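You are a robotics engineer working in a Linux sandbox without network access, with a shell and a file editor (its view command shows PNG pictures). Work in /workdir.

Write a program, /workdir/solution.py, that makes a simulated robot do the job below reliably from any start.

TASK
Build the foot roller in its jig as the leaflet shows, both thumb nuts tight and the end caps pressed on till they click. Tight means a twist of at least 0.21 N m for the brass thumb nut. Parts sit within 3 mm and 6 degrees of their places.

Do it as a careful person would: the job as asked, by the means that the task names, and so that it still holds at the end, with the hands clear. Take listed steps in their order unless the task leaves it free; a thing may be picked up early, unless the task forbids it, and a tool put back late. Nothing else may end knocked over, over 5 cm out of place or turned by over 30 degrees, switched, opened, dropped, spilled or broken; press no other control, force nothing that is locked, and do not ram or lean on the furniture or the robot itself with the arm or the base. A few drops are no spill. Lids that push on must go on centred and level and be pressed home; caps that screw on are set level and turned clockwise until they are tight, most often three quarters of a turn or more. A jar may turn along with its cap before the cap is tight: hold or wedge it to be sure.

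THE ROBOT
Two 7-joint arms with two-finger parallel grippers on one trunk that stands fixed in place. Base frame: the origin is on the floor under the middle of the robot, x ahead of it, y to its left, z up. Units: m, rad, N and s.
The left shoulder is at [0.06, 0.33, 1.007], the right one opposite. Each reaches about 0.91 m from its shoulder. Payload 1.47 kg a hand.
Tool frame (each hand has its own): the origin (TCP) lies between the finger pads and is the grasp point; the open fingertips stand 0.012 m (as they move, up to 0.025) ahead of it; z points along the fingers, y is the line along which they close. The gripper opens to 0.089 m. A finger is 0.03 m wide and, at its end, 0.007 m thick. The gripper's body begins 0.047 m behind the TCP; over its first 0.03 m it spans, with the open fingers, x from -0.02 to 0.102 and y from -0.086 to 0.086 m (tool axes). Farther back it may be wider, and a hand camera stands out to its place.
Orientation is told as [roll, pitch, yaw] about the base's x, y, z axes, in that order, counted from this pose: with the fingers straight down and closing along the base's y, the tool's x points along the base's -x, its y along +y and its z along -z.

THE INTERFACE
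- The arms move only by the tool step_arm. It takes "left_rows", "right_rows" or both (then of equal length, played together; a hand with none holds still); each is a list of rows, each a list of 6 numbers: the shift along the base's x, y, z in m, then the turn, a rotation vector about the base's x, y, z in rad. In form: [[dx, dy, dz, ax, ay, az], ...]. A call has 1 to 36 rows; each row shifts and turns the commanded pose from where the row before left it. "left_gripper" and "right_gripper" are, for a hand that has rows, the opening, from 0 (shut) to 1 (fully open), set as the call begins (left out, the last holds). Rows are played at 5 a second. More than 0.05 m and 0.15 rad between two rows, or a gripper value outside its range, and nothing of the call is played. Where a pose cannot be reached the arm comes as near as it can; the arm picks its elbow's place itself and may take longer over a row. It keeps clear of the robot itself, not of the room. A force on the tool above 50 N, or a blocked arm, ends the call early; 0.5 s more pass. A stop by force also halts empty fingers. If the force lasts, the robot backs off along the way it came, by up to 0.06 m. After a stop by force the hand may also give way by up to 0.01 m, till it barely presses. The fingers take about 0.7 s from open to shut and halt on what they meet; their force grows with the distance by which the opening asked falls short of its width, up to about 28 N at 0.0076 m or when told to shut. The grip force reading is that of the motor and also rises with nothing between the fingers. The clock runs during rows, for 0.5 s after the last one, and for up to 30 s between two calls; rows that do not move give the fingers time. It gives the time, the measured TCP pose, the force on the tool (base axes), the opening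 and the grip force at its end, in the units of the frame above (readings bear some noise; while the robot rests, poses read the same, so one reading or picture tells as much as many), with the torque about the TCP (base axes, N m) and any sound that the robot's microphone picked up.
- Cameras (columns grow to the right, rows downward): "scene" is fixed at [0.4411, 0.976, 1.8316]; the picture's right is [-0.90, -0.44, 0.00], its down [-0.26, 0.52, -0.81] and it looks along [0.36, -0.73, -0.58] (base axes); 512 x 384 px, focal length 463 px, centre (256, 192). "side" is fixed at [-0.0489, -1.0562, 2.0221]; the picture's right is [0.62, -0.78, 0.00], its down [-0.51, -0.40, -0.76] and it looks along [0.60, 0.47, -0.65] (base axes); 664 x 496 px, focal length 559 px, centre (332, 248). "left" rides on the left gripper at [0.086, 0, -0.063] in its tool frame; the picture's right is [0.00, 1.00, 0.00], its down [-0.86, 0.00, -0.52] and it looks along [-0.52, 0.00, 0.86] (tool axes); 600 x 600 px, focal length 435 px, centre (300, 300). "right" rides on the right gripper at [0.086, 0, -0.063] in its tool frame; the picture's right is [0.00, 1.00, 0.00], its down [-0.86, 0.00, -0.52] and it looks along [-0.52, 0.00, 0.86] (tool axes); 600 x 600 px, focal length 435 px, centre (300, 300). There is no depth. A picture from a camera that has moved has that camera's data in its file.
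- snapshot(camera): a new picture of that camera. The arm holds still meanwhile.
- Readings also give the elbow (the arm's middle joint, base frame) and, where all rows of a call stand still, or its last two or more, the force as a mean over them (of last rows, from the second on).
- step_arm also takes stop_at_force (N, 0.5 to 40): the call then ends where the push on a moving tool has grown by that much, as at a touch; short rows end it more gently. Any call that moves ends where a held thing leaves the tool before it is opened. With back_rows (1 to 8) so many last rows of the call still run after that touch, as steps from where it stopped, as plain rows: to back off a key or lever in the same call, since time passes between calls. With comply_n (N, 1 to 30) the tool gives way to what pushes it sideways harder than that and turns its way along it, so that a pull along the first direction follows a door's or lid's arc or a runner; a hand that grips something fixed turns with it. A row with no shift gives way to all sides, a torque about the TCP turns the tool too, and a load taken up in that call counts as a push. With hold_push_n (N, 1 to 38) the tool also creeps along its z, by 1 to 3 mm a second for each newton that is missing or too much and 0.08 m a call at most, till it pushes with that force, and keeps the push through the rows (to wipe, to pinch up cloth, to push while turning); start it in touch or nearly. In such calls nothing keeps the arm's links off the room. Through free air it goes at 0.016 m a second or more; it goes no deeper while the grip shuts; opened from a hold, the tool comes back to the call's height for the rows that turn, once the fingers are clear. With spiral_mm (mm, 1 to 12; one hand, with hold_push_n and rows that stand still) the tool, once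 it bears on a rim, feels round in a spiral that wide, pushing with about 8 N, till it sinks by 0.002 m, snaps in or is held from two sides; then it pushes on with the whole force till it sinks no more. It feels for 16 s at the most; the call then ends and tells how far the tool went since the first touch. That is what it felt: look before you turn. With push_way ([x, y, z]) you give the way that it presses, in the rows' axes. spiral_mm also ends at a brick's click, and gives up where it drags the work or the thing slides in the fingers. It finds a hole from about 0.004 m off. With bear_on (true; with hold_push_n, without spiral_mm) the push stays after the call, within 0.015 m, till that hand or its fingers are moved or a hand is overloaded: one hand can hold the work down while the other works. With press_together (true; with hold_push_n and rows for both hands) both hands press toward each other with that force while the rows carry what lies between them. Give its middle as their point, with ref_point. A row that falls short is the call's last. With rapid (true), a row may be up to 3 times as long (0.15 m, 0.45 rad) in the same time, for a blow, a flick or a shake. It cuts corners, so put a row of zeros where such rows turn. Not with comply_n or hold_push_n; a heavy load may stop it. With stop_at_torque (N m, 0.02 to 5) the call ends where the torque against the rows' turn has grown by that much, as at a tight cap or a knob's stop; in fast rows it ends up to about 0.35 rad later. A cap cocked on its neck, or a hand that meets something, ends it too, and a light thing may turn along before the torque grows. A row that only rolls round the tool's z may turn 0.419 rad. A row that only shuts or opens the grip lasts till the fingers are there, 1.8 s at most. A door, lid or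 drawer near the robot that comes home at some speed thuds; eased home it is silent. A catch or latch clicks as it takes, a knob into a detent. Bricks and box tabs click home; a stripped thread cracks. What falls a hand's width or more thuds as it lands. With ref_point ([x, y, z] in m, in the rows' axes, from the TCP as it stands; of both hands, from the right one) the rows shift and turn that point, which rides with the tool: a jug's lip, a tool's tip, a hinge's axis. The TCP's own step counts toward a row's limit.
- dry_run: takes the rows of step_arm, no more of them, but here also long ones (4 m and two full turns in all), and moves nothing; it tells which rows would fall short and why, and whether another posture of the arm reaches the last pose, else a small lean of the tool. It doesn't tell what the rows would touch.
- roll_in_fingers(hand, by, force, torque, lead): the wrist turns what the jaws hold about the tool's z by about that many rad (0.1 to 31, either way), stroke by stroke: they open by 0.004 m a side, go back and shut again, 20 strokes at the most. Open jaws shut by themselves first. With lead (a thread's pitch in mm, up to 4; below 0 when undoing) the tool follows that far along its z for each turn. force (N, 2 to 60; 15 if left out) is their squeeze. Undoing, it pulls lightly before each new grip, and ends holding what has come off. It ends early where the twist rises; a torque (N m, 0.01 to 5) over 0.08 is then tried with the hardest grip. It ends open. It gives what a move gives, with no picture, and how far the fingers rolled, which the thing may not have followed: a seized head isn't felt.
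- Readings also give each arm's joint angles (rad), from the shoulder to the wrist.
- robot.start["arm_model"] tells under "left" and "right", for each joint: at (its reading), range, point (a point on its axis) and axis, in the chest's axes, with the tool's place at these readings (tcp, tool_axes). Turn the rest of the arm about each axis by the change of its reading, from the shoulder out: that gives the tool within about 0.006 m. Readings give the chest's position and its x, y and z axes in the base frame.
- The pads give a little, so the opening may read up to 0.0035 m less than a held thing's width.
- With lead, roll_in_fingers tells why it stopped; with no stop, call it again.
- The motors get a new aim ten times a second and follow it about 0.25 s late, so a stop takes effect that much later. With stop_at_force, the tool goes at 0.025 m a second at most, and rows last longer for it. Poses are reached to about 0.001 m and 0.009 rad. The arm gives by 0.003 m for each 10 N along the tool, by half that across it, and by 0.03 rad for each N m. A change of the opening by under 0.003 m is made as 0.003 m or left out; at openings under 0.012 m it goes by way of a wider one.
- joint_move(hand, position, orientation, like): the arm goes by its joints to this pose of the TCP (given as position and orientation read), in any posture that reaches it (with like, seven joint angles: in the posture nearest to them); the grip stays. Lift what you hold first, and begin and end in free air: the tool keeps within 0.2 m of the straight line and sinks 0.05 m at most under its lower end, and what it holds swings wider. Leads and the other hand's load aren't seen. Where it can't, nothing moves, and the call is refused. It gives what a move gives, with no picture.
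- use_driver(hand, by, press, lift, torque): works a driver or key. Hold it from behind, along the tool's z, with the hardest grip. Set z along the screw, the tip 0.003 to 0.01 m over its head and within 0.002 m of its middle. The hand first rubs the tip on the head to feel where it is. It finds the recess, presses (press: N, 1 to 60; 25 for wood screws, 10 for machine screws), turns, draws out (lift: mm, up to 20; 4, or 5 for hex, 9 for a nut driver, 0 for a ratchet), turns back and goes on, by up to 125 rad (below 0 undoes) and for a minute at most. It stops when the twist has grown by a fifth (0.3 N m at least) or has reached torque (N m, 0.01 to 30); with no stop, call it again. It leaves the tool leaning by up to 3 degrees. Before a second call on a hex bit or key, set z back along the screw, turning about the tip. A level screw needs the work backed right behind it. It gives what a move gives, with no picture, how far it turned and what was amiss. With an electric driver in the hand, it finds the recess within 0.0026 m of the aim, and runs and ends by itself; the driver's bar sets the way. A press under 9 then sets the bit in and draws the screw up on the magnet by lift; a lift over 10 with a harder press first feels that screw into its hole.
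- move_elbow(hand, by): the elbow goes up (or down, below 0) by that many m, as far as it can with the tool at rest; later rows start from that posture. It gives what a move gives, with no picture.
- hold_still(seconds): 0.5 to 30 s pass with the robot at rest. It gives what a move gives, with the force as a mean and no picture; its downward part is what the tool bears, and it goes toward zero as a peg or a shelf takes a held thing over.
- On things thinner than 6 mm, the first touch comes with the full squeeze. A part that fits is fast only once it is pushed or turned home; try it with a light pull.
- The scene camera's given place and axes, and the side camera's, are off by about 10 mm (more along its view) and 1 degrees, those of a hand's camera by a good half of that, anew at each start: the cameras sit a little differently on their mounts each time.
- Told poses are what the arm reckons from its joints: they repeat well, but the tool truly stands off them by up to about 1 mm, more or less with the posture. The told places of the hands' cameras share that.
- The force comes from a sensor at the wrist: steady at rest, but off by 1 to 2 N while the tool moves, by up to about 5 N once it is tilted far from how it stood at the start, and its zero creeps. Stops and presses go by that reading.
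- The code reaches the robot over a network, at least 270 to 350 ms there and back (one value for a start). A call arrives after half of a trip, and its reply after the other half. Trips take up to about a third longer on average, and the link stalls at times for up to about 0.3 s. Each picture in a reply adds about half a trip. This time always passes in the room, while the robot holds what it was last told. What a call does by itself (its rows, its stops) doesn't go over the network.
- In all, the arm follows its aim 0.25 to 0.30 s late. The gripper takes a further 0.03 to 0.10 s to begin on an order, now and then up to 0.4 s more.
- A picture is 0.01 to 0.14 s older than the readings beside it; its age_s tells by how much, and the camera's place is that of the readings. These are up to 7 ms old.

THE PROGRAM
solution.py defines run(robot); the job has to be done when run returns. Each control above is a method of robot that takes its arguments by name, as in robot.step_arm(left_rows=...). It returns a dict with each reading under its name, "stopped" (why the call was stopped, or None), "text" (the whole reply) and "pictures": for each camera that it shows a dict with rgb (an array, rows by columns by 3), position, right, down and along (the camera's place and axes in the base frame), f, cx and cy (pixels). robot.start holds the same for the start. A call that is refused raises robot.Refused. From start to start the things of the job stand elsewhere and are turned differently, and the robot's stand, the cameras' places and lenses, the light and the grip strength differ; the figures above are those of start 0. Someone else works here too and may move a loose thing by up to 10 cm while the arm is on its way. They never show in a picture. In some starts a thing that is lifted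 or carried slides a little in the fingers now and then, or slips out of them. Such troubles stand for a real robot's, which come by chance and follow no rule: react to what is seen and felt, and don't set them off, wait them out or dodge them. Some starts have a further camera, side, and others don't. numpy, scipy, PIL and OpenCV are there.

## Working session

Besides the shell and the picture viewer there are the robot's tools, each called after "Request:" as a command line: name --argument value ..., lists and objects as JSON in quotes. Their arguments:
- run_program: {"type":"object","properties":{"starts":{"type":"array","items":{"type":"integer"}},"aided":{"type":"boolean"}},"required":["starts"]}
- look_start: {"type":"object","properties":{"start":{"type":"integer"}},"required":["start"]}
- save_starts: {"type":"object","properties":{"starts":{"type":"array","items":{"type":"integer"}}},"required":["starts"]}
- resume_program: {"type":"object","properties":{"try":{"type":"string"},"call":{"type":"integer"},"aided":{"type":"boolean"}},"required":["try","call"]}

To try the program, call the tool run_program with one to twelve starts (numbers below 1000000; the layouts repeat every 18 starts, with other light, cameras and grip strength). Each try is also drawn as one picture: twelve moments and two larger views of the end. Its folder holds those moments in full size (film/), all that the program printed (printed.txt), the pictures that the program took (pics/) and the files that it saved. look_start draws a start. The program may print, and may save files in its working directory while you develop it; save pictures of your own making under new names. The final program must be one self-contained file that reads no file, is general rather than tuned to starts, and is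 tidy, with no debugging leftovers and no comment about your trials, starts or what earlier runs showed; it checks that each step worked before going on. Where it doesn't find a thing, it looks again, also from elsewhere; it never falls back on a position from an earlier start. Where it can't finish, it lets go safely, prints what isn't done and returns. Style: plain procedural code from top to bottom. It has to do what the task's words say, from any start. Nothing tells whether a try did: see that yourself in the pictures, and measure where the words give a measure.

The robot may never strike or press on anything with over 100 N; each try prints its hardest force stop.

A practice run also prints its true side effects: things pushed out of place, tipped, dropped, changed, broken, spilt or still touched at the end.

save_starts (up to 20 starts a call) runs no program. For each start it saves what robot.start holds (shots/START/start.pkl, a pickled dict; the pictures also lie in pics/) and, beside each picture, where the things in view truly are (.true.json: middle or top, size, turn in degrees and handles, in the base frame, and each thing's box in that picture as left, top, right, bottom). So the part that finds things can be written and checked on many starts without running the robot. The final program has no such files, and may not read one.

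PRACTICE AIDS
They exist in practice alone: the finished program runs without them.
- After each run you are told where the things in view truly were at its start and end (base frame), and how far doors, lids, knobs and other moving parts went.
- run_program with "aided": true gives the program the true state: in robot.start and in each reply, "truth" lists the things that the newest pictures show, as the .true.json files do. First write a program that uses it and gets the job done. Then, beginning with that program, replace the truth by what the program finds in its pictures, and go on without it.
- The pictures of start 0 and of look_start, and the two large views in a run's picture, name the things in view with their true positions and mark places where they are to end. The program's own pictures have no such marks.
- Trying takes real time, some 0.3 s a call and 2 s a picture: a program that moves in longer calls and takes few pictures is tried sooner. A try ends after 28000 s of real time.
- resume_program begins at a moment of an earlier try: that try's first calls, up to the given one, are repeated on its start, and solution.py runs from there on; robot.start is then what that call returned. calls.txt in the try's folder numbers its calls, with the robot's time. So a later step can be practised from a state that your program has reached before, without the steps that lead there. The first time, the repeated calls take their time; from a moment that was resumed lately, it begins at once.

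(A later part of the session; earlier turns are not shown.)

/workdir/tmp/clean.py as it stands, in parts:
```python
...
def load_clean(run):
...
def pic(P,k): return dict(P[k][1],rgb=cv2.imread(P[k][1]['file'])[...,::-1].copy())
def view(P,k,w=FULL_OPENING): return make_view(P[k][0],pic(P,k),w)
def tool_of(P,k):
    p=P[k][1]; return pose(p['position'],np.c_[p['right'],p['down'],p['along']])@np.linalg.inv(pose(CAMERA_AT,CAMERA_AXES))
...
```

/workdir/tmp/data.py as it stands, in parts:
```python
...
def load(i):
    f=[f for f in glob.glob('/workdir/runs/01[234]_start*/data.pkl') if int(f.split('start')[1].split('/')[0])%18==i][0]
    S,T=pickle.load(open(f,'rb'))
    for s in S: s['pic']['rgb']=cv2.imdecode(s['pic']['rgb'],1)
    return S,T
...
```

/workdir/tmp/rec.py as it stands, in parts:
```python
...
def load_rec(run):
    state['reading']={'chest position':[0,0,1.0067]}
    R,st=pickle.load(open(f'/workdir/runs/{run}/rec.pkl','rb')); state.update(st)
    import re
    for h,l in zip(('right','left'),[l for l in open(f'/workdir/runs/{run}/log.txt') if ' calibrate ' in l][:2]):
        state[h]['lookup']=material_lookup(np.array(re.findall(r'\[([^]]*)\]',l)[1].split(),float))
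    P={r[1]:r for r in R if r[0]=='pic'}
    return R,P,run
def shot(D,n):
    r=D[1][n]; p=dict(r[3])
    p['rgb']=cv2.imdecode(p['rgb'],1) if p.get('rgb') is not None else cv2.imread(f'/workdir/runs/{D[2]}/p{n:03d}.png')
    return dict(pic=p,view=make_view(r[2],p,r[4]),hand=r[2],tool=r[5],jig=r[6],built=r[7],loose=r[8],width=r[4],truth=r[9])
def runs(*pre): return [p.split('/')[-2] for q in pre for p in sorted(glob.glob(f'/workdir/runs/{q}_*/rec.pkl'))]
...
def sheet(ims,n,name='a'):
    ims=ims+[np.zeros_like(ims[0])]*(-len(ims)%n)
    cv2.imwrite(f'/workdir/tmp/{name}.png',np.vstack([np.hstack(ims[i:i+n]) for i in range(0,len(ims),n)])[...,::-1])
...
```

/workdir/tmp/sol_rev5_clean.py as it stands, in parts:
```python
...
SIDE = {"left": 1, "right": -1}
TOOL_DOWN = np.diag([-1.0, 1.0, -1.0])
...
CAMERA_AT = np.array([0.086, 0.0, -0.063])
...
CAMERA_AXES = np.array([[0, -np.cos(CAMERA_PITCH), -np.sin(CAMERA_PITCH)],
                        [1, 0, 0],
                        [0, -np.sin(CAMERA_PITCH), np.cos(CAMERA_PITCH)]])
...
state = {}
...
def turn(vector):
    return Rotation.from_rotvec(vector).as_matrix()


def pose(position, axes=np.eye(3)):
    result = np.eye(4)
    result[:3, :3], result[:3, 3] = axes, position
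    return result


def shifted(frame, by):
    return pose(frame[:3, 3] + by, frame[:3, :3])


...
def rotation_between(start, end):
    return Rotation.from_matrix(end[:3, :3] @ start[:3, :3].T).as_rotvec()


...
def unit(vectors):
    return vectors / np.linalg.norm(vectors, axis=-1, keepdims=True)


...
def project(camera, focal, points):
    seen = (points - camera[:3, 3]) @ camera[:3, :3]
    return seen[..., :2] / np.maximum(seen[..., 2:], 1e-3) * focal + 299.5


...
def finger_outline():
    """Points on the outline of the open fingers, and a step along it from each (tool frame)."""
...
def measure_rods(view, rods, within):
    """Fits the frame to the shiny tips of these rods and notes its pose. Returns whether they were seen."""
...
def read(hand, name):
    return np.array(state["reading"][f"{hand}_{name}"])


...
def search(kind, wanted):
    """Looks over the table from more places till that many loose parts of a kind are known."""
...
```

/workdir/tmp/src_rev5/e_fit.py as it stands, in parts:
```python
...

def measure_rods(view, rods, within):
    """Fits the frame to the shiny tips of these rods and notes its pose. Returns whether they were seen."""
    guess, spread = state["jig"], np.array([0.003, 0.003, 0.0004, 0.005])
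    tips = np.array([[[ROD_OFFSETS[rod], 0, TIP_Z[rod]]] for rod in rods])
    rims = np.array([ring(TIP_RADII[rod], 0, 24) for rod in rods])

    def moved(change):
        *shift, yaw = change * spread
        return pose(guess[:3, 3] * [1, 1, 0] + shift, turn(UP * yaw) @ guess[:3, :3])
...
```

```bash
cd /workdir/tmp && cat > t32.py <<'E'
from clean import *
P=load_clean(sys.argv[1]); n=len(P); print(n)
J0=state['jig'].copy()
for k in range(6,n):
    T=tool_of(P,k)
    d=np.linalg.norm(T[:2,3]-J0[:2,3])
    if d<0.16 and T[2,3]<0.99:
        v=view(P,k,.04)
        if v['camera'][2,2]<-.6:
            r=measure_rods(v,range(4),.004); J=state['jig']
            state['jig']=J0; r2=measure_rods(v,range(4),.012); J2=state['jig']; state['jig']=J
            print(k,P[k][0][0],P[k][1]['file'][-14:],T[:3,3],r,((J-J0)[:3,3]*1000).round(1),round(rotation_between(J0,J)[2],3),'| wide',r2,((J2-J0)[:3,3]*1000).round(1),round(rotation_between(J0,J2)[2],3))
E
timeout 550 python t32.py 021_start117
```

```text
right [-0.118 -1.837 10.501] [127. 147. 120.] 0.64
left [-9.86  -6.115  1.955] [155. 175. 147.] 0.77
True [ 0.68  -0.199  0.001]
146
11 r /044_right.png [ 0.622 -0.187  0.972] True [-0.2  0.3 -0.7] 0.0 | wide True [-0.2  0.3 -0.7] 0.0
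20 r /087_right.png [ 0.639 -0.247  0.971] True [-0.3  0.4 -0.6] 0.003 | wide True [-0.3  0.4 -0.6] 0.003
27 r 1043_right.png [ 0.577 -0.235  0.977] True [-0.6  0.1 -0.6] 0.009 | wide True [-0.6  0.2 -0.5] 0.009
28 r 1064_right.png [ 0.578 -0.232  0.975] True [-0.7  0.6 -0.7] 0.009 | wide True [-0.7  0.6 -0.7] 0.009
31 r /116_right.png [ 0.639 -0.292  0.972] True [ 0.2  0.6 -1.1] 0.004 | wide True [ 0.2  0.6 -1.1] 0.004
37 r /144_right.png [ 0.622 -0.209  0.971] True [ 0.  -0.3 -0.1] 0.002 | wide True [ 0.  -0.3 -0.1] 0.002
43 r /171_right.png [ 0.622 -0.188  0.971] True [ 0.1  0.1 -0.6] 0.0 | wide True [ 0.1  0.1 -0.6] 0.0
49 r /198_right.png [ 0.639 -0.246  0.972] True [-0.   0.4 -0.1] 0.001 | wide True [-0.   0.4 -0.1] 0.001
55 r /222_right.png [ 0.639 -0.293  0.972] True [0.5 0.3 0. ] 0.003 | wide True [0.5 0.3 0. ] 0.003
61 r /247_right.png [ 0.622 -0.21   0.972] True [ 0.1 -0.1 -0.2] 0.003 | wide True [ 0.1 -0.1 -0.2] 0.003
66 r /268_right.png [ 0.623 -0.21   0.972] True [ 0.1  0.2 -0.2] 0.003 | wide True [ 0.1  0.2 -0.2] 0.003
72 l s/295_left.png [ 0.636 -0.059  0.971] True [ 0.8 -4.7 -1.1] 0.001 | wide True [-4.9  2.9  0.1] 0.021
78 l s/319_left.png [ 0.637 -0.112  0.972] True [ 1.  -4.6 -0.8] 0.005 | wide True [ 1.  -4.5 -0.2] 0.007
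84 r /345_right.png [ 0.641 -0.297  0.972] True [-0.6 -7.5 -0.1] 0.018 | wide True [ 0.3  0.2 -0.3] 0.004
85 r /364_right.png [ 0.641 -0.301  0.972] True [-2.1 -8.8 -0. ] 0.029 | wide True [ 0.3  0.4 -0.3] 0.004
90 r /414_right.png [ 0.638 -0.301  0.972] True [-4.4 -9.1 -1.4] 0.052 | wide True [ 0.   0.6 -0.5] 0.005
91 r /433_right.png [ 0.639 -0.299  0.972] True [-1.4 -6.1 -0.9] 0.027 | wide True [ 0.3  0.6 -0.7] 0.004
96 r /482_right.png [ 0.639 -0.298  0.972] True [-3.5 -8.5 -1.7] 0.049 | wide True [ 0.6  0.3 -0.1] 0.004
97 r /500_right.png [ 0.638 -0.301  0.972] True [-4.1 -9.1 -1.1] 0.053 | wide True [0.5 0.5 0.2] 0.004
102 r /549_right.png [ 0.637 -0.301  0.972] True [-4.7 -9.8 -1.2] 0.05 | wide True [0.6 0.5 0.1] 0.005
103 r /568_right.png [ 0.637 -0.303  0.972] True [-4.5 -9.9 -0.9] 0.051 | wide True [ 0.7  0.4 -0.1] 0.004
108 r /616_right.png [ 0.637 -0.302  0.972] True [-5.  -9.8 -1.2] 0.048 | wide True [ 0.5  0.7 -0.7] 0.005
109 r /635_right.png [ 0.636 -0.303  0.972] True [ -4.9 -10.2  -1. ] 0.048 | wide True [ 0.5  0.6 -0.6] 0.006
114 r /683_right.png [ 0.635 -0.302  0.971] True [-4.7 -9.9 -1.1] 0.047 | wide True [ 0.7  0.4 -0. ] 0.005
115 r /702_right.png [ 0.636 -0.303  0.972] True [ -4.9 -10.1  -0.9] 0.047 | wide True [ 0.6  0.4 -0.2] 0.005
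120 r /750_right.png [ 0.635 -0.303  0.972] True [ -4.9 -10.   -1. ] 0.043 | wide True [0.9 0.4 0. ] 0.006
121 r /769_right.png [ 0.635 -0.304  0.972] True [ -4.9 -10.1  -1.1] 0.046 | wide True [ 0.8  0.5 -0.3] 0.005
126 r /817_right.png [ 0.636 -0.303  0.972] True [ -5.  -10.1  -1. ] 0.048 | wide True [ 0.6  0.8 -0.8] 0.007
127 r /835_right.png [ 0.636 -0.304  0.972] True [ -5.1 -10.5  -0.9] 0.05 | wide True [ 0.6  0.7 -0.5] 0.007
132 r /883_right.png [ 0.635 -0.303  0.972] True [ -5.  -10.   -0.9] 0.045 | wide True [ 0.8  1.  -0.7] 0.007
133 r /902_right.png [ 0.635 -0.304  0.971] True [ -5.1 -10.1  -0.9] 0.047 | wide True [ 0.6  1.  -0.7] 0.007
144 r /972_right.png [ 0.577 -0.235  0.976] False [ -5.1 -10.1  -0.9] 0.047 | wide True [-0.6  0.8  0.5] 0.009
145 r /991_right.png [ 0.578 -0.233  0.975] False [ -5.1 -10.1  -0.9] 0.047 | wide True [0.1 1.  0.1] 0.01
```

View /workdir/runs/021_start117/film.png

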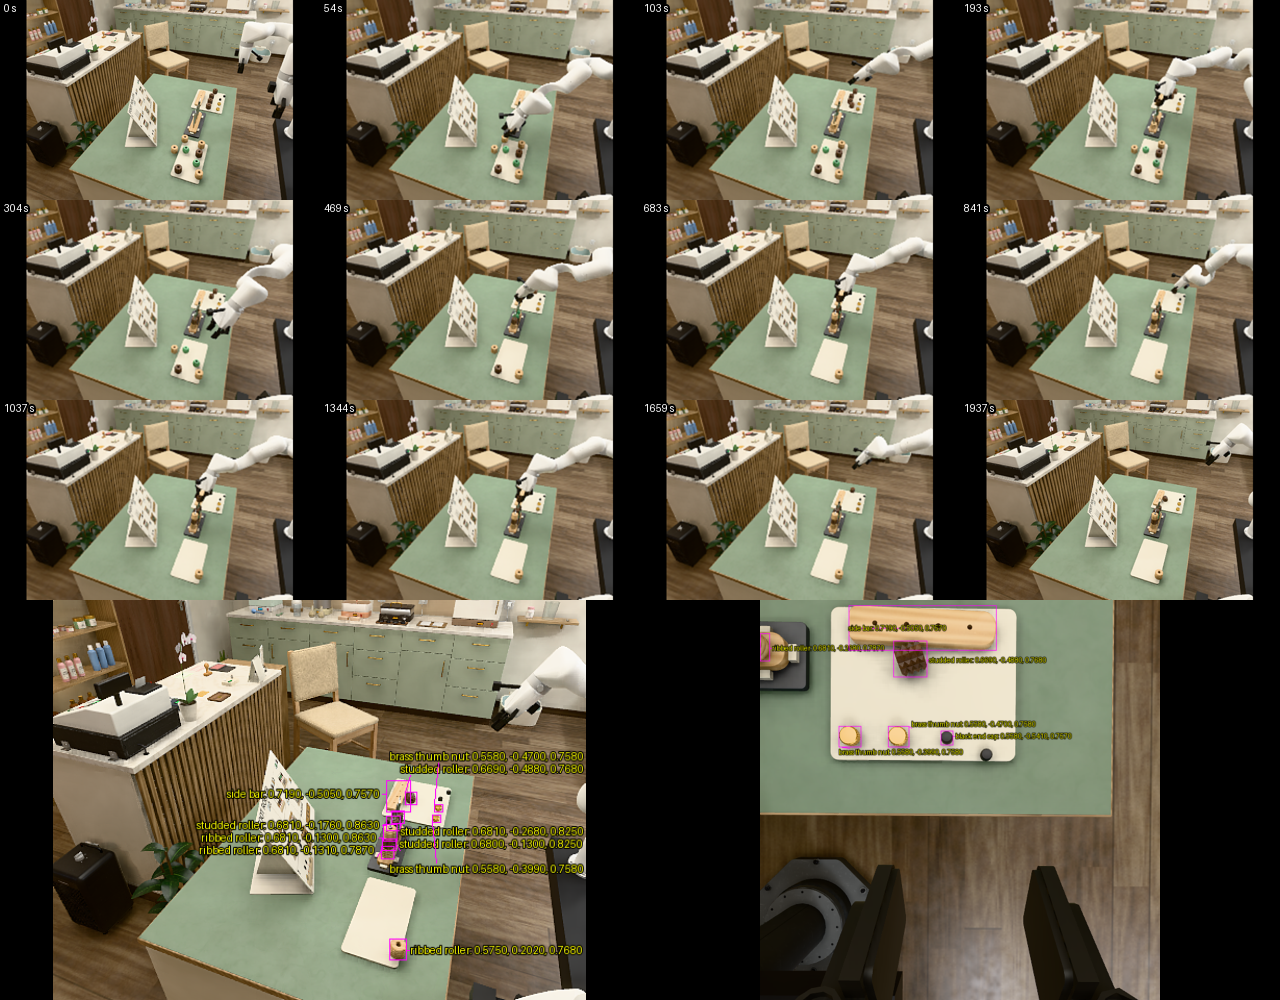

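```bash
cd /workdir/tmp && cat > t33.py <<'E'
from clean import *
ims=[]
for run,h,ks in (('021_start117','left',(3,4,5)),('021_start118','right',(0,1,2))):
    P=load_clean(run)
    ps=[pic(P,k) for k in ks]
    g=np.percentile([p['rgb'].mean(2) for p in ps],65,axis=0)
    g=np.clip(g*1.6,0,255).astype(np.uint8)
    im=cv2.resize(np.dstack([g]*3)[330:600],None,fx=2,fy=2,interpolation=cv2.INTER_CUBIC)
    for q in project(state[h]['mount'],435,finger_outline()[0]):
        cv2.circle(im,(int(round(q[0]*2+.5)),int(round((q[1]-330)*2+.5))),1,(255,0,0),-1)
    ims.append(im)
sheet(ims,1)
E
timeout 550 python t33.py
```

```text
right [-0.118 -1.837 10.501] [127. 147. 120.] 0.64
left [-9.86  -6.115  1.955] [155. 175. 147.] 0.77
True [ 0.68  -0.199  0.001]
right [  7.924  -4.055 -11.702] [128. 142. 119.] 0.92
left [-1.074 -0.872 -1.027] [143. 160. 137.] 0.8
True [ 0.678 -0.    -0.003]
```

View /workdir/tmp/a.png

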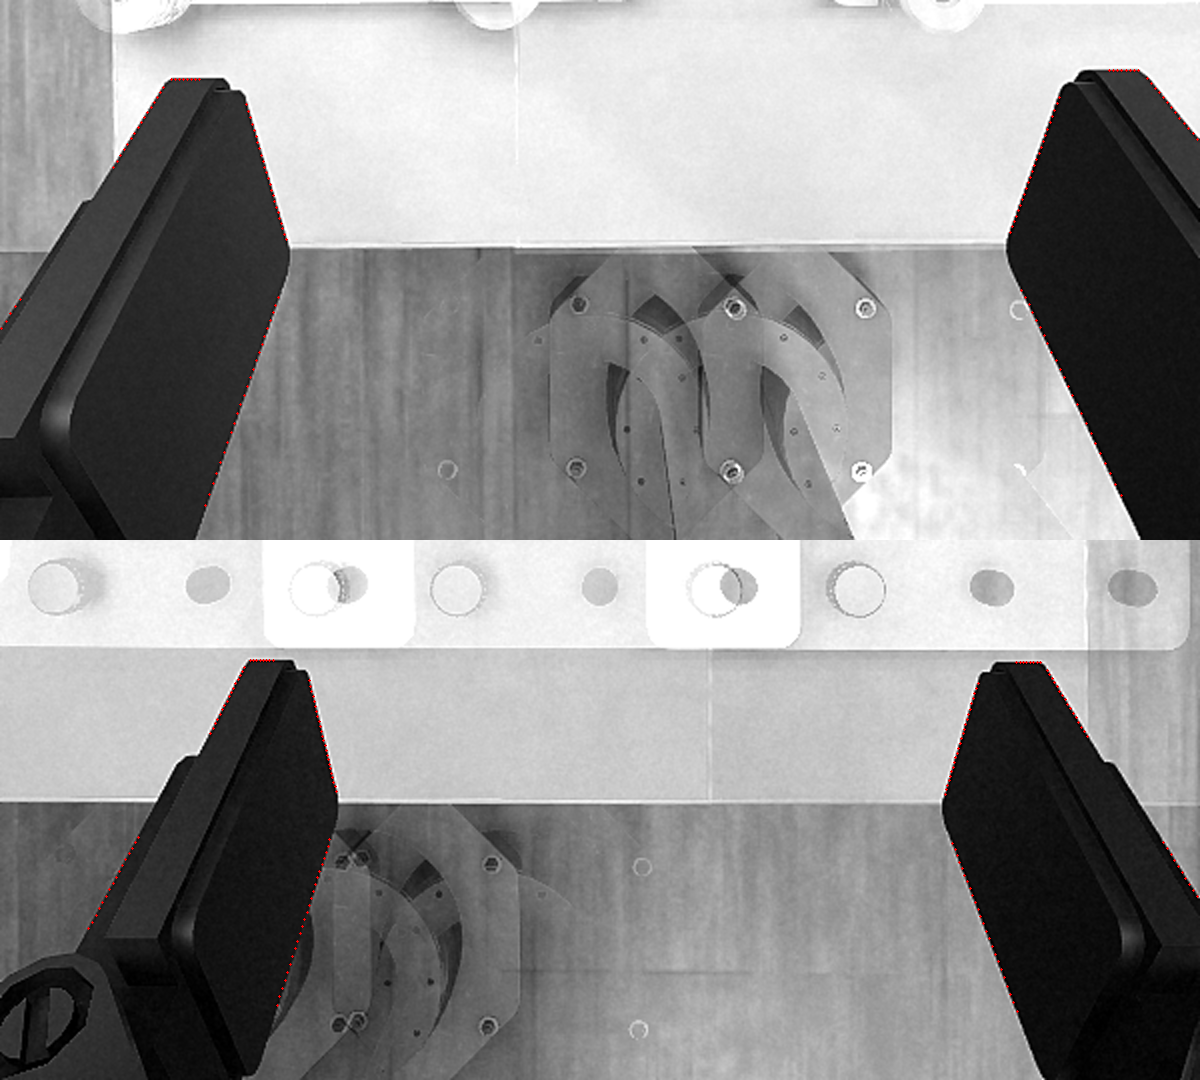

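```bash
cd /workdir/tmp && cat > t34.py <<'E'
from clean import *
sift=cv2.SIFT_create(1500,contrastThreshold=0.015)
def feats(P,k):
    g=cv2.cvtColor(pic(P,k)['rgb'],cv2.COLOR_RGB2GRAY); m=np.full(g.shape,255,np.uint8); m[350:]=0
    kp,d=sift.detectAndCompute(g,m); return np.array([p.pt for p in kp]),d
def mount_of(e): return pose(CAMERA_AT+CAMERA_AXES@e[:3],CAMERA_AXES@turn(e[3:6]))
def err_of(M): return np.r_[CAMERA_AXES.T@(M[:3,3]-CAMERA_AT),Rotation.from_matrix(CAMERA_AXES.T@M[:3,:3]).as_rotvec()]
def ba(P,h,N=22):
    ks=[k for k in P if P[k][0]==h][:N]; F={k:feats(P,k) for k in ks}; T={k:tool_of(P,k) for k in ks}; M=[]
    for k in ks: u,_,vt=np.linalg.svd(T[k][:3,:3]); T[k][:3,:3]=u@vt
    bf=cv2.BFMatcher()
    for i in ks:
        for j in ks:
            if i<j and np.linalg.norm(T[i][:3,3]-T[j][:3,3])>.05 and len(F[i][0])>5 and len(F[j][0])>5:
                m=[(a.queryIdx,a.trainIdx) for a,b in bf.knnMatch(F[i][1],F[j][1],k=2) if a.distance<.65*b.distance]
                if len(m)>5: m=np.array(m); M.append([i,j,F[i][0][m[:,0]],F[j][0][m[:,1]]])
    def res(e,split=False):
        Mo=mount_of(e); f=435*(1+e[6]); out=[]
        for i,j,a,b in M:
            A,B=T[i]@Mo,T[j]@Mo
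            ra=np.c_[(a-299.5)/f,np.ones(len(a))]@A[:3,:3].T; rb=np.c_[(b-299.5)/f,np.ones(len(b))]@B[:3,:3].T
            t=unit(B[:3,3]-A[:3,3]); na,nb=np.cross(t,ra),np.cross(t,rb)
            out.append(f*(na*rb).sum(1)/np.sqrt((na**2).sum(1)+(nb**2).sum(1)))
        return out if split else np.concatenate(out)
    e=np.r_[err_of(state[h]['mount']),0]; e0=e.copy()
    for th in (12,4,2):
        for m,r in zip(M,res(e,True)): m[2],m[3]=m[2][abs(r)<th],m[3][abs(r)<th]
        r=least_squares(res,e,loss='cauchy',f_scale=th/5,x_scale='jac'); e=r.x
    sd=np.sqrt(np.diag(np.linalg.inv(r.jac.T@r.jac)))*.5
    print(h,len(ks),'n',len(r.fun),'med before %.2f after %.2f'%(np.median(abs(res(e0))),np.median(abs(r.fun))),'\n  finger',(e0*1000).round(1),'\n  BA    ',(e*1000).round(1),'sd',(sd*1000).round(1))
    return e
if __name__=='__main__':
  for run in sys.argv[1:]:
    P=load_clean(run)
    for h in SIDE: ba(P,h)
E
timeout 550 python t34.py 021_start117 021_start118 021_start110
```

```text
right [-0.118 -1.837 10.501] [127. 147. 120.] 0.64
left [-9.86  -6.115  1.955] [155. 175. 147.] 0.77
True [ 0.68  -0.199  0.001]
left 15 n 334 med before 0.47 after 0.26 
  finger [ -6.1   7.4   6.8 -11.    4.    8.6   0. ] 
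  BA     [ -6.4  10.4   8.1 -12.5   0.7   8.5   3.1] sd [0.4 0.6 1.8 1.2 0.8 0.8 3.4]
right 22 n 983 med before 0.76 after 0.31 
  finger [-1.8 -5.3  9.   0.6 -2.7 -6.8  0. ] 
  BA     [ -3.4  -6.   13.4  -2.8   4.  -12.6  -3.9] sd [0.2 0.3 0.6 0.6 0.4 0.3 1.5]
right [  7.924  -4.055 -11.702] [128. 142. 119.] 0.92
left [-1.074 -0.872 -1.027] [143. 160. 137.] 0.8
True [ 0.678 -0.    -0.003]
left 22 n 1763 med before 0.49 after 0.38 
  finger [-0.9  1.5 -0.3  1.4  5.5  3.   0. ] 
  BA     [-1.6  1.3 -2.9  2.5  4.1  2.7  4. ] sd [0.2 0.2 0.5 0.5 0.3 0.3 1. ]
right 22 n 2197 med before 0.35 after 0.25 
  finger [ -4.1  -0.7 -14.1   0.2 -13.3  -0.2   0. ] 
  BA     [ -5.3  -2.1 -22.8  -2.9 -12.   -1.2   0.1] sd [0.2 0.3 0.9 0.6 0.3 0.2 2. ]
right [-3.271  0.769 -3.518] [122. 142. 122.] 0.82
left [ 4.12  -1.017 -7.617] [134. 156. 132.] 0.93
True [ 0.581 -0.1    0.001]
left 22 n 477 med before 0.51 after 0.33 
  finger [-1.   0.4 -8.7  4.8 -6.1 -3.1  0. ] 
  BA     [-1.6 -1.4 -7.6  5.5 -8.1 -4.2 -1.9] sd [0.4 0.4 1.  0.8 0.7 0.4 2. ]
right 22 n 592 med before 0.33 after 0.30 
  finger [  0.8   4.6  -1.3 -17.5  -7.2   0.4   0. ] 
  BA     [  0.5   4.5  -0.9 -18.7  -7.5   0.1   0.6] sd [0.2 0.3 0.8 0.7 0.5 0.3 1.7]
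```

```bash
cd /workdir && for r in runs/021_start*; do echo -n "$r "; f=$(ls $r/pics/*right.json | sed -n 2p); g=$(ls $r/pics/*left.json | sed -n 2p); python -c "
import json,sys
for f in sys.argv[1:]:
    j=json.load(open(f)); print(j['position'],j['along'],j['f'],end=' | ')
print()" $f $g; done; head -12 runs/021_start118/calls.txt | cut -c1-250
```

```text
runs/021_start108 [0.6115, -0.5503, 1.1797] [0.0006, 0.0004, -1.0] 435.0 | [0.6097, 0.3499, 1.1788] [0.0014, -0.0013, -1.0] 435.0 | 
runs/021_start109 [0.6114, -0.5503, 1.18] [-0.0011, -0.0006, -1.0] 435.0 | [0.61, 0.3489, 1.1783] [0.0021, -0.0002, -1.0] 435.0 | 
runs/021_start110 [0.6116, -0.5502, 1.1797] [-0.0036, 0.0001, -1.0] 435.0 | [0.6102, 0.3481, 1.1787] [0.0012, 0.0047, -1.0] 435.0 | 
runs/021_start111 [0.611, -0.5501, 1.1798] [0.004, 0.001, -1.0] 435.0 | [0.6099, 0.3497, 1.1785] [-0.0037, 0.0007, -1.0] 435.0 | 
runs/021_start112 [0.6113, -0.5501, 1.1795] [0.0021, -0.0007, -1.0] 435.0 | [0.6093, 0.3498, 1.1783] [-0.0023, -0.002, -1.0] 435.0 | 
runs/021_start113 [0.6112, -0.5504, 1.18] [-0.0017, -0.0003, -1.0] 435.0 | [0.6101, 0.3495, 1.1787] [-0.0003, -0.0025, -1.0] 435.0 | 
runs/021_start114 [0.6115, -0.55, 1.1799] [-0.0003, -0.0009, -1.0] 435.0 | [0.609, 0.3495, 1.1789] [0.0029, 0.0024, -1.0] 435.0 | 
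runs/021_start115 [0.6115, -0.551, 1.1797] [-0.0006, 0.0004, -1.0] 435.0 | [0.6107, 0.3487, 1.1784] [-0.0026, -0.0006, -1.0] 435.0 | 
runs/021_start116 [0.6115, -0.5509, 1.1794] [0.0004, 0.0028, -1.0] 435.0 | [0.6097, 0.3494, 1.1787] [0.0009, 0.0027, -1.0] 435.0 | 
runs/021_start117 [0.6114, -0.5502, 1.18] [0.0029, 0.0014, -1.0] 435.0 | [0.6145, 0.3492, 1.179] [0.0024, -0.0021, -1.0] 435.0 | 
runs/021_start118 [0.6119, -0.551, 1.1706] [-0.0027, 0.0041, -1.0] 435.0 | [0.6103, 0.3507, 1.1786] [0.0018, -0.0013, -1.0] 435.0 | 
runs/021_start119 [0.6116, -0.5506, 1.1798] [-0.0014, 0.0004, -1.0] 435.0 | [0.61, 0.349, 1.1785] [-0.002, -0.0022, -1.0] 435.0 | 
1 0.9 s step_arm
2 5.9 s joint_move
3 9.1 s joint_move
4 9.4 s snapshot
5 12.1 s joint_move
6 12.4 s snapshot
7 14.6 s joint_move
8 14.9 s snapshot
9 16.7 s step_arm
10 20.7 s joint_move
11 23.5 s joint_move
12 23.8 s snapshot
```

```bash
cd /workdir/tmp && cat data.py | head -30; cat > t35.py <<'E'
from dev import *
for i in range(18):
    S,T=load(i)
    for h in SIDE:
        A=[];b=[]
        for s in S:
            if s['hand']==h:
                R=Rotation.from_euler('xyz',s['rpy']).as_matrix()@TOOL_DOWN
                A.append(np.c_[np.eye(3),R]); b.append(np.array(s['pic']['position'])-s['tcp']-R@CAMERA_AT)
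        A,b=np.vstack(A),np.concatenate(b); x=np.linalg.lstsq(A,b,rcond=None)[0]
        print(i,h[0],len(b)//3,'mean',(b.reshape(-1,3).mean(0)*1000).round(2),'sd',(b.reshape(-1,3).std(0)*1000).round(2),'base',(x[:3]*1000).round(2),'tool',(x[3:]*1000).round(2),'res',((A@x-b).std()*1000).round(2))
E
timeout 550 python t35.py
```

```text
import pickle,cv2,numpy as np,glob
def load(i):
    f=[f for f in glob.glob('/workdir/runs/01[234]_start*/data.pkl') if int(f.split('start')[1].split('/')[0])%18==i][0]
    S,T=pickle.load(open(f,'rb'))
    for s in S: s['pic']['rgb']=cv2.imdecode(s['pic']['rgb'],1)
    return S,T
def grid(ims,n,path='/workdir/tmp/a.png',f=1):
    ims=list(ims); ims+=[ims[0]*0]*(-len(ims)%n)
    g=np.vstack([np.hstack(ims[k:k+n]) for k in range(0,len(ims),n)])
    if f!=1: g=cv2.resize(g,None,fx=f,fy=f,interpolation=cv2.INTER_AREA)
    cv2.imwrite(path,g[...,::-1] if g.ndim==3 else g)
0 l 8 mean [-1.1  -0.58  0.27] sd [0.51 0.4  0.34] base [-0.16  0.46 -1.64] tool [ 0.5   1.32 -2.  ] res 0.23
0 r 13 mean [ 0.15 -0.32  1.3 ] sd [0.31 0.29 0.47] base [ 0.06 -0.12 -0.33] tool [ 1.13  0.18 -1.22] res 0.32
1 l 8 mean [-1.15 -0.73  0.13] sd [0.36 0.33 0.29] base [ 0.29 -0.54 -0.44] tool [-0.8   0.45 -1.3 ] res 0.29
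1 r 13 mean [ 0.24 -0.41  1.21] sd [0.35 0.32 0.46] base [ 0.4  -0.07  0.2 ] tool [ 0.58  0.37 -0.85] res 0.36
2 l 8 mean [-1.1  -0.66  0.03] sd [0.31 0.34 0.25] base [-0.13  1.06  0.82] tool [-0.93  1.93  0.28] res 0.22
2 r 13 mean [ 0.08 -0.15  1.62] sd [0.37 0.31 0.21] base [-0.85  1.03  0.17] tool [ 1.62  1.22 -0.6 ] res 0.22
3 l 12 mean [-1.21 -0.53  0.06] sd [0.37 0.36 0.23] base [-0.35  0.33  0.18] tool [-0.57  1.12 -0.35] res 0.18
3 r 13 mean [ 0.11 -0.15  1.36] sd [0.4  0.23 0.33] base [ 0.12 -0.51 -0.07] tool [ 0.9  -0.38 -1.14] res 0.28
4 l 8 mean [-1.1  -0.65  0.22] sd [0.39 0.39 0.29] base [ 0.68  1.56 -2.04] tool [-0.12  2.21 -2.9 ] res 0.29
4 r 13 mean [ 0.32 -0.23  1.6 ] sd [0.52 0.3  0.22] base [ 0.32  0.49 -0.2 ] tool [ 1.23  0.71 -1.36] res 0.31
5 l 12 mean [-0.78 -0.7   0.09] sd [0.47 0.39 0.36] base [0.11 0.1  0.4 ] tool [-0.89  0.97 -0.31] res 0.26
5 r 13 mean [ 0.19 -0.38  1.47] sd [0.41 0.4  0.26] base [ 0.32 -0.14 -0.33] tool [ 1.07  0.28 -1.5 ] res 0.29
6 l 8 mean [-0.85 -0.86  0.27] sd [0.39 0.26 0.28] base [-0.16 -0.5  -1.62] tool [ 0.44  0.41 -1.99] res 0.23
6 r 13 mean [ 0.14 -0.17  1.44] sd [0.44 0.49 0.32] base [ 0.07  0.07 -0.17] tool [ 1.14  0.26 -1.18] res 0.38
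7 l 12 mean [-1.15 -0.31  0.12] sd [0.4  0.48 0.38] base [-0.1   0.13 -0.69] tool [-0.1   0.98 -1.14] res 0.28
7 r 13 mean [ 0.2  -0.18  1.54] sd [0.48 0.29 0.32] base [ 0.57  0.2  -0.45] tool [ 0.96  0.34 -1.85] res 0.28
8 l 12 mean [-0.98 -0.6  -0.07] sd [0.43 0.64 0.24] base [0.4  0.14 0.48] tool [-1.35  1.07 -0.46] res 0.26
8 r 17 mean [ 0.14 -0.3   1.35] sd [0.38 0.37 0.31] base [ 0.36 -0.12 -0.34] tool [ 0.97  0.25 -1.45] res 0.27
9 l 8 mean [-1.01 -0.55  0.05] sd [0.29 0.71 0.19] base [ 0.34  0.16 -0.85] tool [-0.42  1.11 -1.44] res 0.31
9 r 13 mean [ 0.04 -0.2   1.36] sd [0.32 0.28 0.23] base [-0.33  0.13 -0.2 ] tool [ 1.37  0.25 -0.94] res 0.19
10 l 12 mean [-0.85 -0.85  0.18] sd [0.45 0.59 0.43] base [ 0.19  0.16 -0.17] tool [-0.65  1.15 -0.96] res 0.32
10 r 13 mean [ 0.09 -0.17  1.42] sd [0.47 0.49 0.26] base [-0.19  0.16  0.08] tool [ 1.05  0.38 -0.9 ] res 0.38
11 l 12 mean [-0.8  -0.81 -0.07] sd [0.42 0.46 0.24] base [ 0.06 -0.04  0.08] tool [-0.82  0.83 -0.51] res 0.24
11 r 13 mean [ 0.21 -0.31  1.38] sd [0.4  0.24 0.22] base [-0.05  0.31 -0.24] tool [ 1.32  0.6  -1.04] res 0.21
12 l 8 mean [-0.9  -0.97  0.07] sd [0.21 0.28 0.16] base [-0.08  0.16 -0.47] tool [-0.32  1.1  -0.99] res 0.19
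12 r 13 mean [ 0.22 -0.22  1.36] sd [0.38 0.22 0.2 ] base [ 0.19 -0.05 -0.27] tool [ 1.07  0.2  -1.26] res 0.2
13 l 8 mean [-1.07 -0.62 -0.08] sd [0.25 0.55 0.2 ] base [ 0.54 -0.62 -1.63] tool [-0.14  0.57 -2.21] res 0.25
13 r 13 mean [ 0.27 -0.04  1.46] sd [0.33 0.15 0.27] base [ 0.26 -0.21  0.08] tool [ 0.91 -0.17 -1.07] res 0.21
14 l 12 mean [-0.89 -0.93 -0.11] sd [0.47 0.57 0.29] base [0.09 0.08 0.73] tool [-1.37  1.07 -0.12] res 0.3
14 r 17 mean [ 0.07 -0.18  1.49] sd [0.45 0.25 0.16] base [-0.12 -0.01 -0.31] tool [ 1.38  0.2  -1.23] res 0.22
15 l 8 mean [-1.15 -0.41  0.33] sd [0.21 0.49 0.29] base [0.12 0.32 0.24] tool [-0.81  1.01 -0.76] res 0.31
15 r 13 mean [ 0.28 -0.19  1.47] sd [0.51 0.44 0.32] base [-0.23 -0.57 -0.79] tool [ 1.8  -0.34 -1.53] res 0.35
16 l 12 mean [-0.92 -0.53  0.05] sd [0.33 0.61 0.32] base [ 0.27 -0.13  0.13] tool [-0.92  0.86 -0.69] res 0.19
16 r 13 mean [ 0.3  -0.2   1.42] sd [0.42 0.47 0.24] base [-0.04 -0.42 -0.06] tool [ 1.23 -0.23 -0.93] res 0.35
17 l 8 mean [-1.18 -0.55  0.23] sd [0.36 0.49 0.21] base [-0.04  0.2  -0.74] tool [-0.11  1.15 -1.3 ] res 0.26
17 r 16 mean [ 0.15 -0.36  1.39] sd [0.26 0.35 0.21] base [ 0.25 -0.2   0.23] tool [ 0.67  0.15 -0.97] res 0.24
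```

```bash
cd /workdir/tmp && cat > t36.py <<'E'
from dev import *
import json
for h in SIDE:
    D={}
    for r in sorted(glob.glob('/workdir/runs/01[5-9]_*')+glob.glob('/workdir/runs/02*_*')):
        f=sorted(glob.glob(r+f'/pics/*_{h}.json'),key=lambda f:int(f.split('/')[-1].split('_')[0]))
        if len(f)>1: D[r.split('/')[-1]]=np.array(json.load(open(f[1]))['position'])
    m=np.median(list(D.values()),0); print(h,m,len(D),'mad',np.median(abs(np.array(list(D.values()))-m),0)*1000)
    for k,v in D.items():
        if np.linalg.norm(v-m)>.0012: print('  ',k,((v-m)*1000).round(1))
for f in sorted(glob.glob('/workdir/shots/*/start.pkl')):
    s=pickle.load(open(f,'rb')); o=[]
    for h in SIDE:
        R=Rotation.from_euler('xyz',s[h+'_orientation']).as_matrix()@TOOL_DOWN; p=s['pictures'][h]
        o+=[((R.T@(np.array(p['position'])-s[h+'_position'])-CAMERA_AT)*1000).round(1),(Rotation.from_matrix(CAMERA_AXES.T@R.T@np.c_[p['right'],p['down'],p['along']]).as_rotvec()*1000).round(1)]
    print(f.split('/')[-2],*o)
E
timeout 550 python t36.py; grep -n "snapshot" ../runs/012_start*/solution.py | head -3; grep -n -A6 "snapshot" $(ls -d ../runs/012_start* | head -1)/solution.py | head -20
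```

```text
left [0.61  0.349 1.179] 12 mad [0.3  0.4  0.15]
   021_start110 [ 0.2 -1.3  0. ]
   021_start117 [ 4.5 -0.2  0.3]
   021_start118 [ 0.3  1.3 -0.1]
right [ 0.612 -0.55   1.18 ] 12 mad [0.1 0.2 0.2]
   021_start118 [ 0.4 -0.7 -9.1]
0 [-0.5  1.1 -1.1] [ 0.7  0.6 -0.9] [ 1.1  0.1 -1.3] [ 0.  -0.4  0.1]
1 [-0.7  0.9 -0.8] [ 0.5 -0.4 -0. ] [ 1.2  0.3 -1.1] [ 0.6  0.2 -1. ]
10 [-1.   1.  -0.6] [-0.7 -1.3 -0.4] [ 0.9  0.5 -1. ] [ 0.9 -2.3  0.9]
11 [-1.   1.  -0.9] [0.2 0.2 0.5] [ 2.1  0.4 -0.5] [-0.2 -0.4 -0.7]
12 [-0.9  0.9 -0.7] [ 1.9  1.  -2.2] [ 0.9  0.2 -1.1] [ 2.3  1.  -2.6]
13 [-0.6  0.8 -0.7] [0.4 0.8 0.7] [ 1.   0.2 -1.2] [2.5 0.5 0.1]
14 [-0.7  1.1 -0.5] [-0.5  0.7 -0.7] [ 1.2  0.5 -0.8] [-1.1  0.8  1. ]
15 [-0.9  0.7 -0.4] [-1.6  0.4  0. ] [ 1.2  0.3 -1. ] [-2.1  0.7  0.2]
16 [-0.4  0.8 -0.5] [-1.5 -0.3 -0.9] [ 1.1  0.4 -1.1] [-1.1  0.4 -0.6]
17 [-0.6  0.7 -0.5] [-0.6  0.4 -0.9] [ 1.3  0.5 -1.1] [0.3 0.6 0.2]
2 [-0.7  1.  -0.7] [-0.3 -0.6  0.6] [ 1.   0.1 -1.3] [-1.  -1.   0.1]
3 [-0.8  0.8 -0.9] [-0.9  0.1 -1.2] [ 1.1  0.1 -1. ] [-1.1  1.6 -0.5]
4 [-0.8  0.8 -0.4] [ 0.5  1.  -0.6] [ 1.2  0.1 -1. ] [ 0.3  0.4 -1. ]
5 [-0.9  0.8 -0.8] [ 0.7 -0.  -0.4] [ 1.2  0.4 -1. ] [-0.2 -0.1 -1. ]
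6 [-0.7  0.8 -0.6] [-1.5 -0.4  0.7] [ 1.3  0.5 -1.1] [-1.1 -0.4  0.7]
7 [-0.8  0.7 -0.8] [1.  0.1 0.1] [-1.3  0.3  3. ] [ 0.2 -0.2 -0.3]
8 [-0.8  1.  -0.5] [-0.4  0.1  0. ] [ 0.9  0.2 -0.9] [ 0.6 -0.2  0.9]
9 [-0.6  0.7 -0.6] [ 0.7  0.4 -2.6] [ 0.9  0.4 -1. ] [ 1.2 -0.1 -2.2]
29:    r=RB[0].snapshot(camera=h)
64:    r=RB[0].snapshot(camera=h); p=dict(r['pictures'][h]); p['rgb']=cv2.imencode('.png',p['rgb'])[1]
29:    r=RB[0].snapshot(camera=h)
30-    shots.append((h,r['pictures'][h],dict(((k,v) for k,v in st.items() if k not in('pictures','arm_model')),tag=tag,truth=r.get('truth'))))
31-    pickle.dump(shots,open('shots.pkl','wb'))
32-    return r.get('truth')
33-def near(T,p):
34-    t=min(T,key=lambda t:np.linalg.norm(np.array(t['centre'])-p)); return t['name'],t['centre'],t['tilt']
35-def begin(robot):
--
64:    r=RB[0].snapshot(camera=h); p=dict(r['pictures'][h]); p['rgb']=cv2.imencode('.png',p['rgb'])[1]
65-    shots.append(dict(hand=h,pic=p,tag=tag,truth=r.get('truth'),width=st[h+'_width'],tcp=st[h+'_position'],rpy=st[h+'_orientation']))
66-    return r.get('truth')
67-def run(robot):
68-    begin(robot); rng=np.random.default_rng(int(abs(st['left_position'][0])*1e4))
69-    T={}
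70-    def add(L):
```

```bash
cd /workdir/tmp && cat > t37.py <<'E'
import re,glob,numpy as np
D={'l':[],'r':[]}
for f in glob.glob('/workdir/runs/0[12][069]_*/log.txt'):
    h=None
    for l in open(f):
        m=re.search(r'\. #\d+ ([lr]) ',l)
        if m: h=m.group(1)
        m=re.search(r'TRUE (.*roller|.*nut|.*cap) .* in tool \[([^]]*)\]',l)
        if m:
            v=np.array(m.group(2).split(),float)
            if abs(v[1])<.004: D[h].append(v[1]*1000)
for h in D: print(h,len(D[h]),np.mean(D[h]).round(2),np.std(D[h]).round(2))
E
python t37.py; cat t20.py; python t20.py 020 | tail -30
```

```text
l 397 -0.73 0.69
r 700 -0.36 0.5
# rods fits: first fit of each run against the later ones
from rec import *
for run in runs(*sys.argv[1:]):
    R,P,_=D=load_rec(run)
    rods=[r for r in R if r[0]=='rods']
    good=[r for r in rods if r[6]]
    mid=np.median([r[5][:3,3] for r in good],0); yaw=np.median([np.arctan2(r[5][1,0],r[5][0,0]) for r in good])
    f=rods[0]
    print(run,'rough',((f[4][:3,3]-mid)*1000).round(1),'%.3f'%(np.arctan2(f[4][1,0],f[4][0,0])-yaw),'first',((f[5][:3,3]-mid)*1000).round(1),'%.3f'%(np.arctan2(f[5][1,0],f[5][0,0])-yaw),'fails',sum(not r[6] for r in rods),'/',len(rods),'maxdev',np.abs([(r[5][:2,3]-mid[:2])*1000 for r in good[1:]]).max().round(1))
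020_start100 rough [-2.8 -0.  -0.1] 0.003 first [ 0.2 -0.9  1.4] -0.003 fails 0 / 18 maxdev 3.0
020_start101 rough [-0.8  2.1 -0.7] 0.007 first [-0.2  0.4 -0. ] 0.000 fails 1 / 18 maxdev 0.7
020_start106 rough [-0.8 -2.3 -0. ] 0.001 first [ 0.4 -0.2  0.7] 0.002 fails 1 / 18 maxdev 2.1
020_start107 rough [ 0.8 -0.5  0. ] 0.001 first [ 0.  -0.3  0.7] 0.000 fails 0 / 18 maxdev 1.8
020_start80 rough [ 6.7  1.5 -0.4] -0.031 first [ 0.1 -0.6  1. ] -0.001 fails 1 / 18 maxdev 1.9
020_start82 rough [-1.7 -1.1  0. ] -0.000 first [ 0.6 -0.8  0.7] -0.002 fails 0 / 18 maxdev 1.5
020_start86 rough [ 1.5 -6.3 -0.5] 0.004 first [0.  0.  0.8] 0.001 fails 0 / 18 maxdev 1.2
020_start87 rough [ 0.3 -0.2 -0.6] 0.000 first [ 0.2 -0.4  1. ] -0.000 fails 0 / 18 maxdev 2.6
020_start91 rough [-1.2 -9.6 -0.6] -0.006 first [ 0.1 -0.   0.4] -0.001 fails 0 / 20 maxdev 1.6
020_start93 rough [ -0.6 -15.9   0.1] -0.002 first [ 0.6 -0.1  0.6] 0.001 fails 0 / 18 maxdev 1.4
020_start95 rough [6.9 3.1 0.4] 0.003 first [ 0.7 -1.   1.6] -0.002 fails 0 / 19 maxdev 1.7
020_start96 rough [-0.4 -1.9 -0.2] 0.000 first [0.5 0.2 1.4] -0.000 fails 0 / 18 maxdev 1.7
```

```bash
cd /workdir
cd tmp && cat > t38.py <<'E'
from rec import *
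import inspect as I
src=open('/workdir/src/e_fit.py').read(); src=src[src.index('def measure_rods'):].replace('0.0004','0.003'); exec(src)
A={(h,m):[] for h in SIDE for m in (0,1)}
for run in runs(*sys.argv[1:]):
    R,P,_=D=load_rec(run); c={}
    for h in SIDE: c[h]=[p for p in P.values() if p[2]==h][-1][5][:3,:3].T@state[h]['offset']
    rods=[r for r in R if r[0]=='rods' and r[6] and len(r[2])==4]; out={}
    for r in rods:
        s=shot(D,r[1]); h=s['hand']
        for m in (0,1):
            v=dict(s['view'],camera=shifted(s['view']['camera'],-m*s['tool'][:3,:3]@c[h]))
            state['jig']=r[5]
            if measure_rods(v,range(4),.004): out.setdefault((h,m),[]).append(state['jig'][:3,3])
    print(run,*[(c[h]*1000).round(1) for h in SIDE],end=' ')
    for m in (0,1):
        mid=np.median(sum([out.get((h,m),[]) for h in SIDE],[]),0)*[1,1,0]
        for h in SIDE: A[h,m]+=[(x-mid)*1000 for x in out.get((h,m),[])]
        print('maxdev %.1f'%max(np.linalg.norm((x-mid)[:2])*1000 for h in SIDE for x in out.get((h,m),[])),end=' ')
    print()
for k,v in A.items(): print(k,len(v),np.median(v,0).round(2),np.std(v,0).round(2))
E
timeout 570 python t38.py 020
```

```text
020_start100 [-0.7  0.9 -0.4] [ 0.8  0.2 -0.9] maxdev 3.0 maxdev 1.9 
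020_start101 [-0.8  0.7 -1.1] [ 1.1  0.2 -0.8] maxdev 0.7 maxdev 1.1 
020_start106 [-0.8  0.9 -0.7] [ 0.8  0.2 -1. ] maxdev 2.1 maxdev 0.7 
020_start107 [-0.7  1.6 -0.3] [ 0.9  0.2 -1.1] maxdev 2.0 maxdev 2.1 
020_start80 [-0.7  0.9 -0.6] [ 0.6  0.3 -0.8] maxdev 1.9 maxdev 0.5 
020_start82 [-0.6  1.  -0.7] [ 1.   0.3 -0.6] maxdev 1.5 maxdev 1.3 
020_start86 [-0.8  0.8 -0.2] [ 0.8  0.4 -0.8] maxdev 1.6 maxdev 1.2 
020_start87 [-0.6  1.  -0.2] [ 0.9  0.8 -0.7] maxdev 2.6 maxdev 3.9 
020_start91 [-0.8  1.  -0.1] [ 0.8  0.1 -0.5] maxdev 1.7 maxdev 1.3 
020_start93 [-1.   1.4 -0.4] [ 0.7  0.3 -0.6] maxdev 1.6 maxdev 0.9 
020_start95 [-0.8  1.4 -0.4] [ 0.9 -0.  -0.2] maxdev 1.5 maxdev 1.7 
020_start96 [-0.6  1.1 -0.2] [ 1.  -0.1 -0.9] maxdev 2.1 maxdev 1.2 
('left', 0) 63 [-0.72  0.42 -0.61] [0.81 0.67 0.8 ]
('left', 1) 63 [ 0.04  0.35 -0.6 ] [0.77 0.73 0.87]
('right', 0) 116 [ 0.17 -0.12  0.69] [0.75 0.39 0.68]
('right', 1) 116 [-0.   -0.11 -0.4 ] [0.44 0.56 0.69]
```

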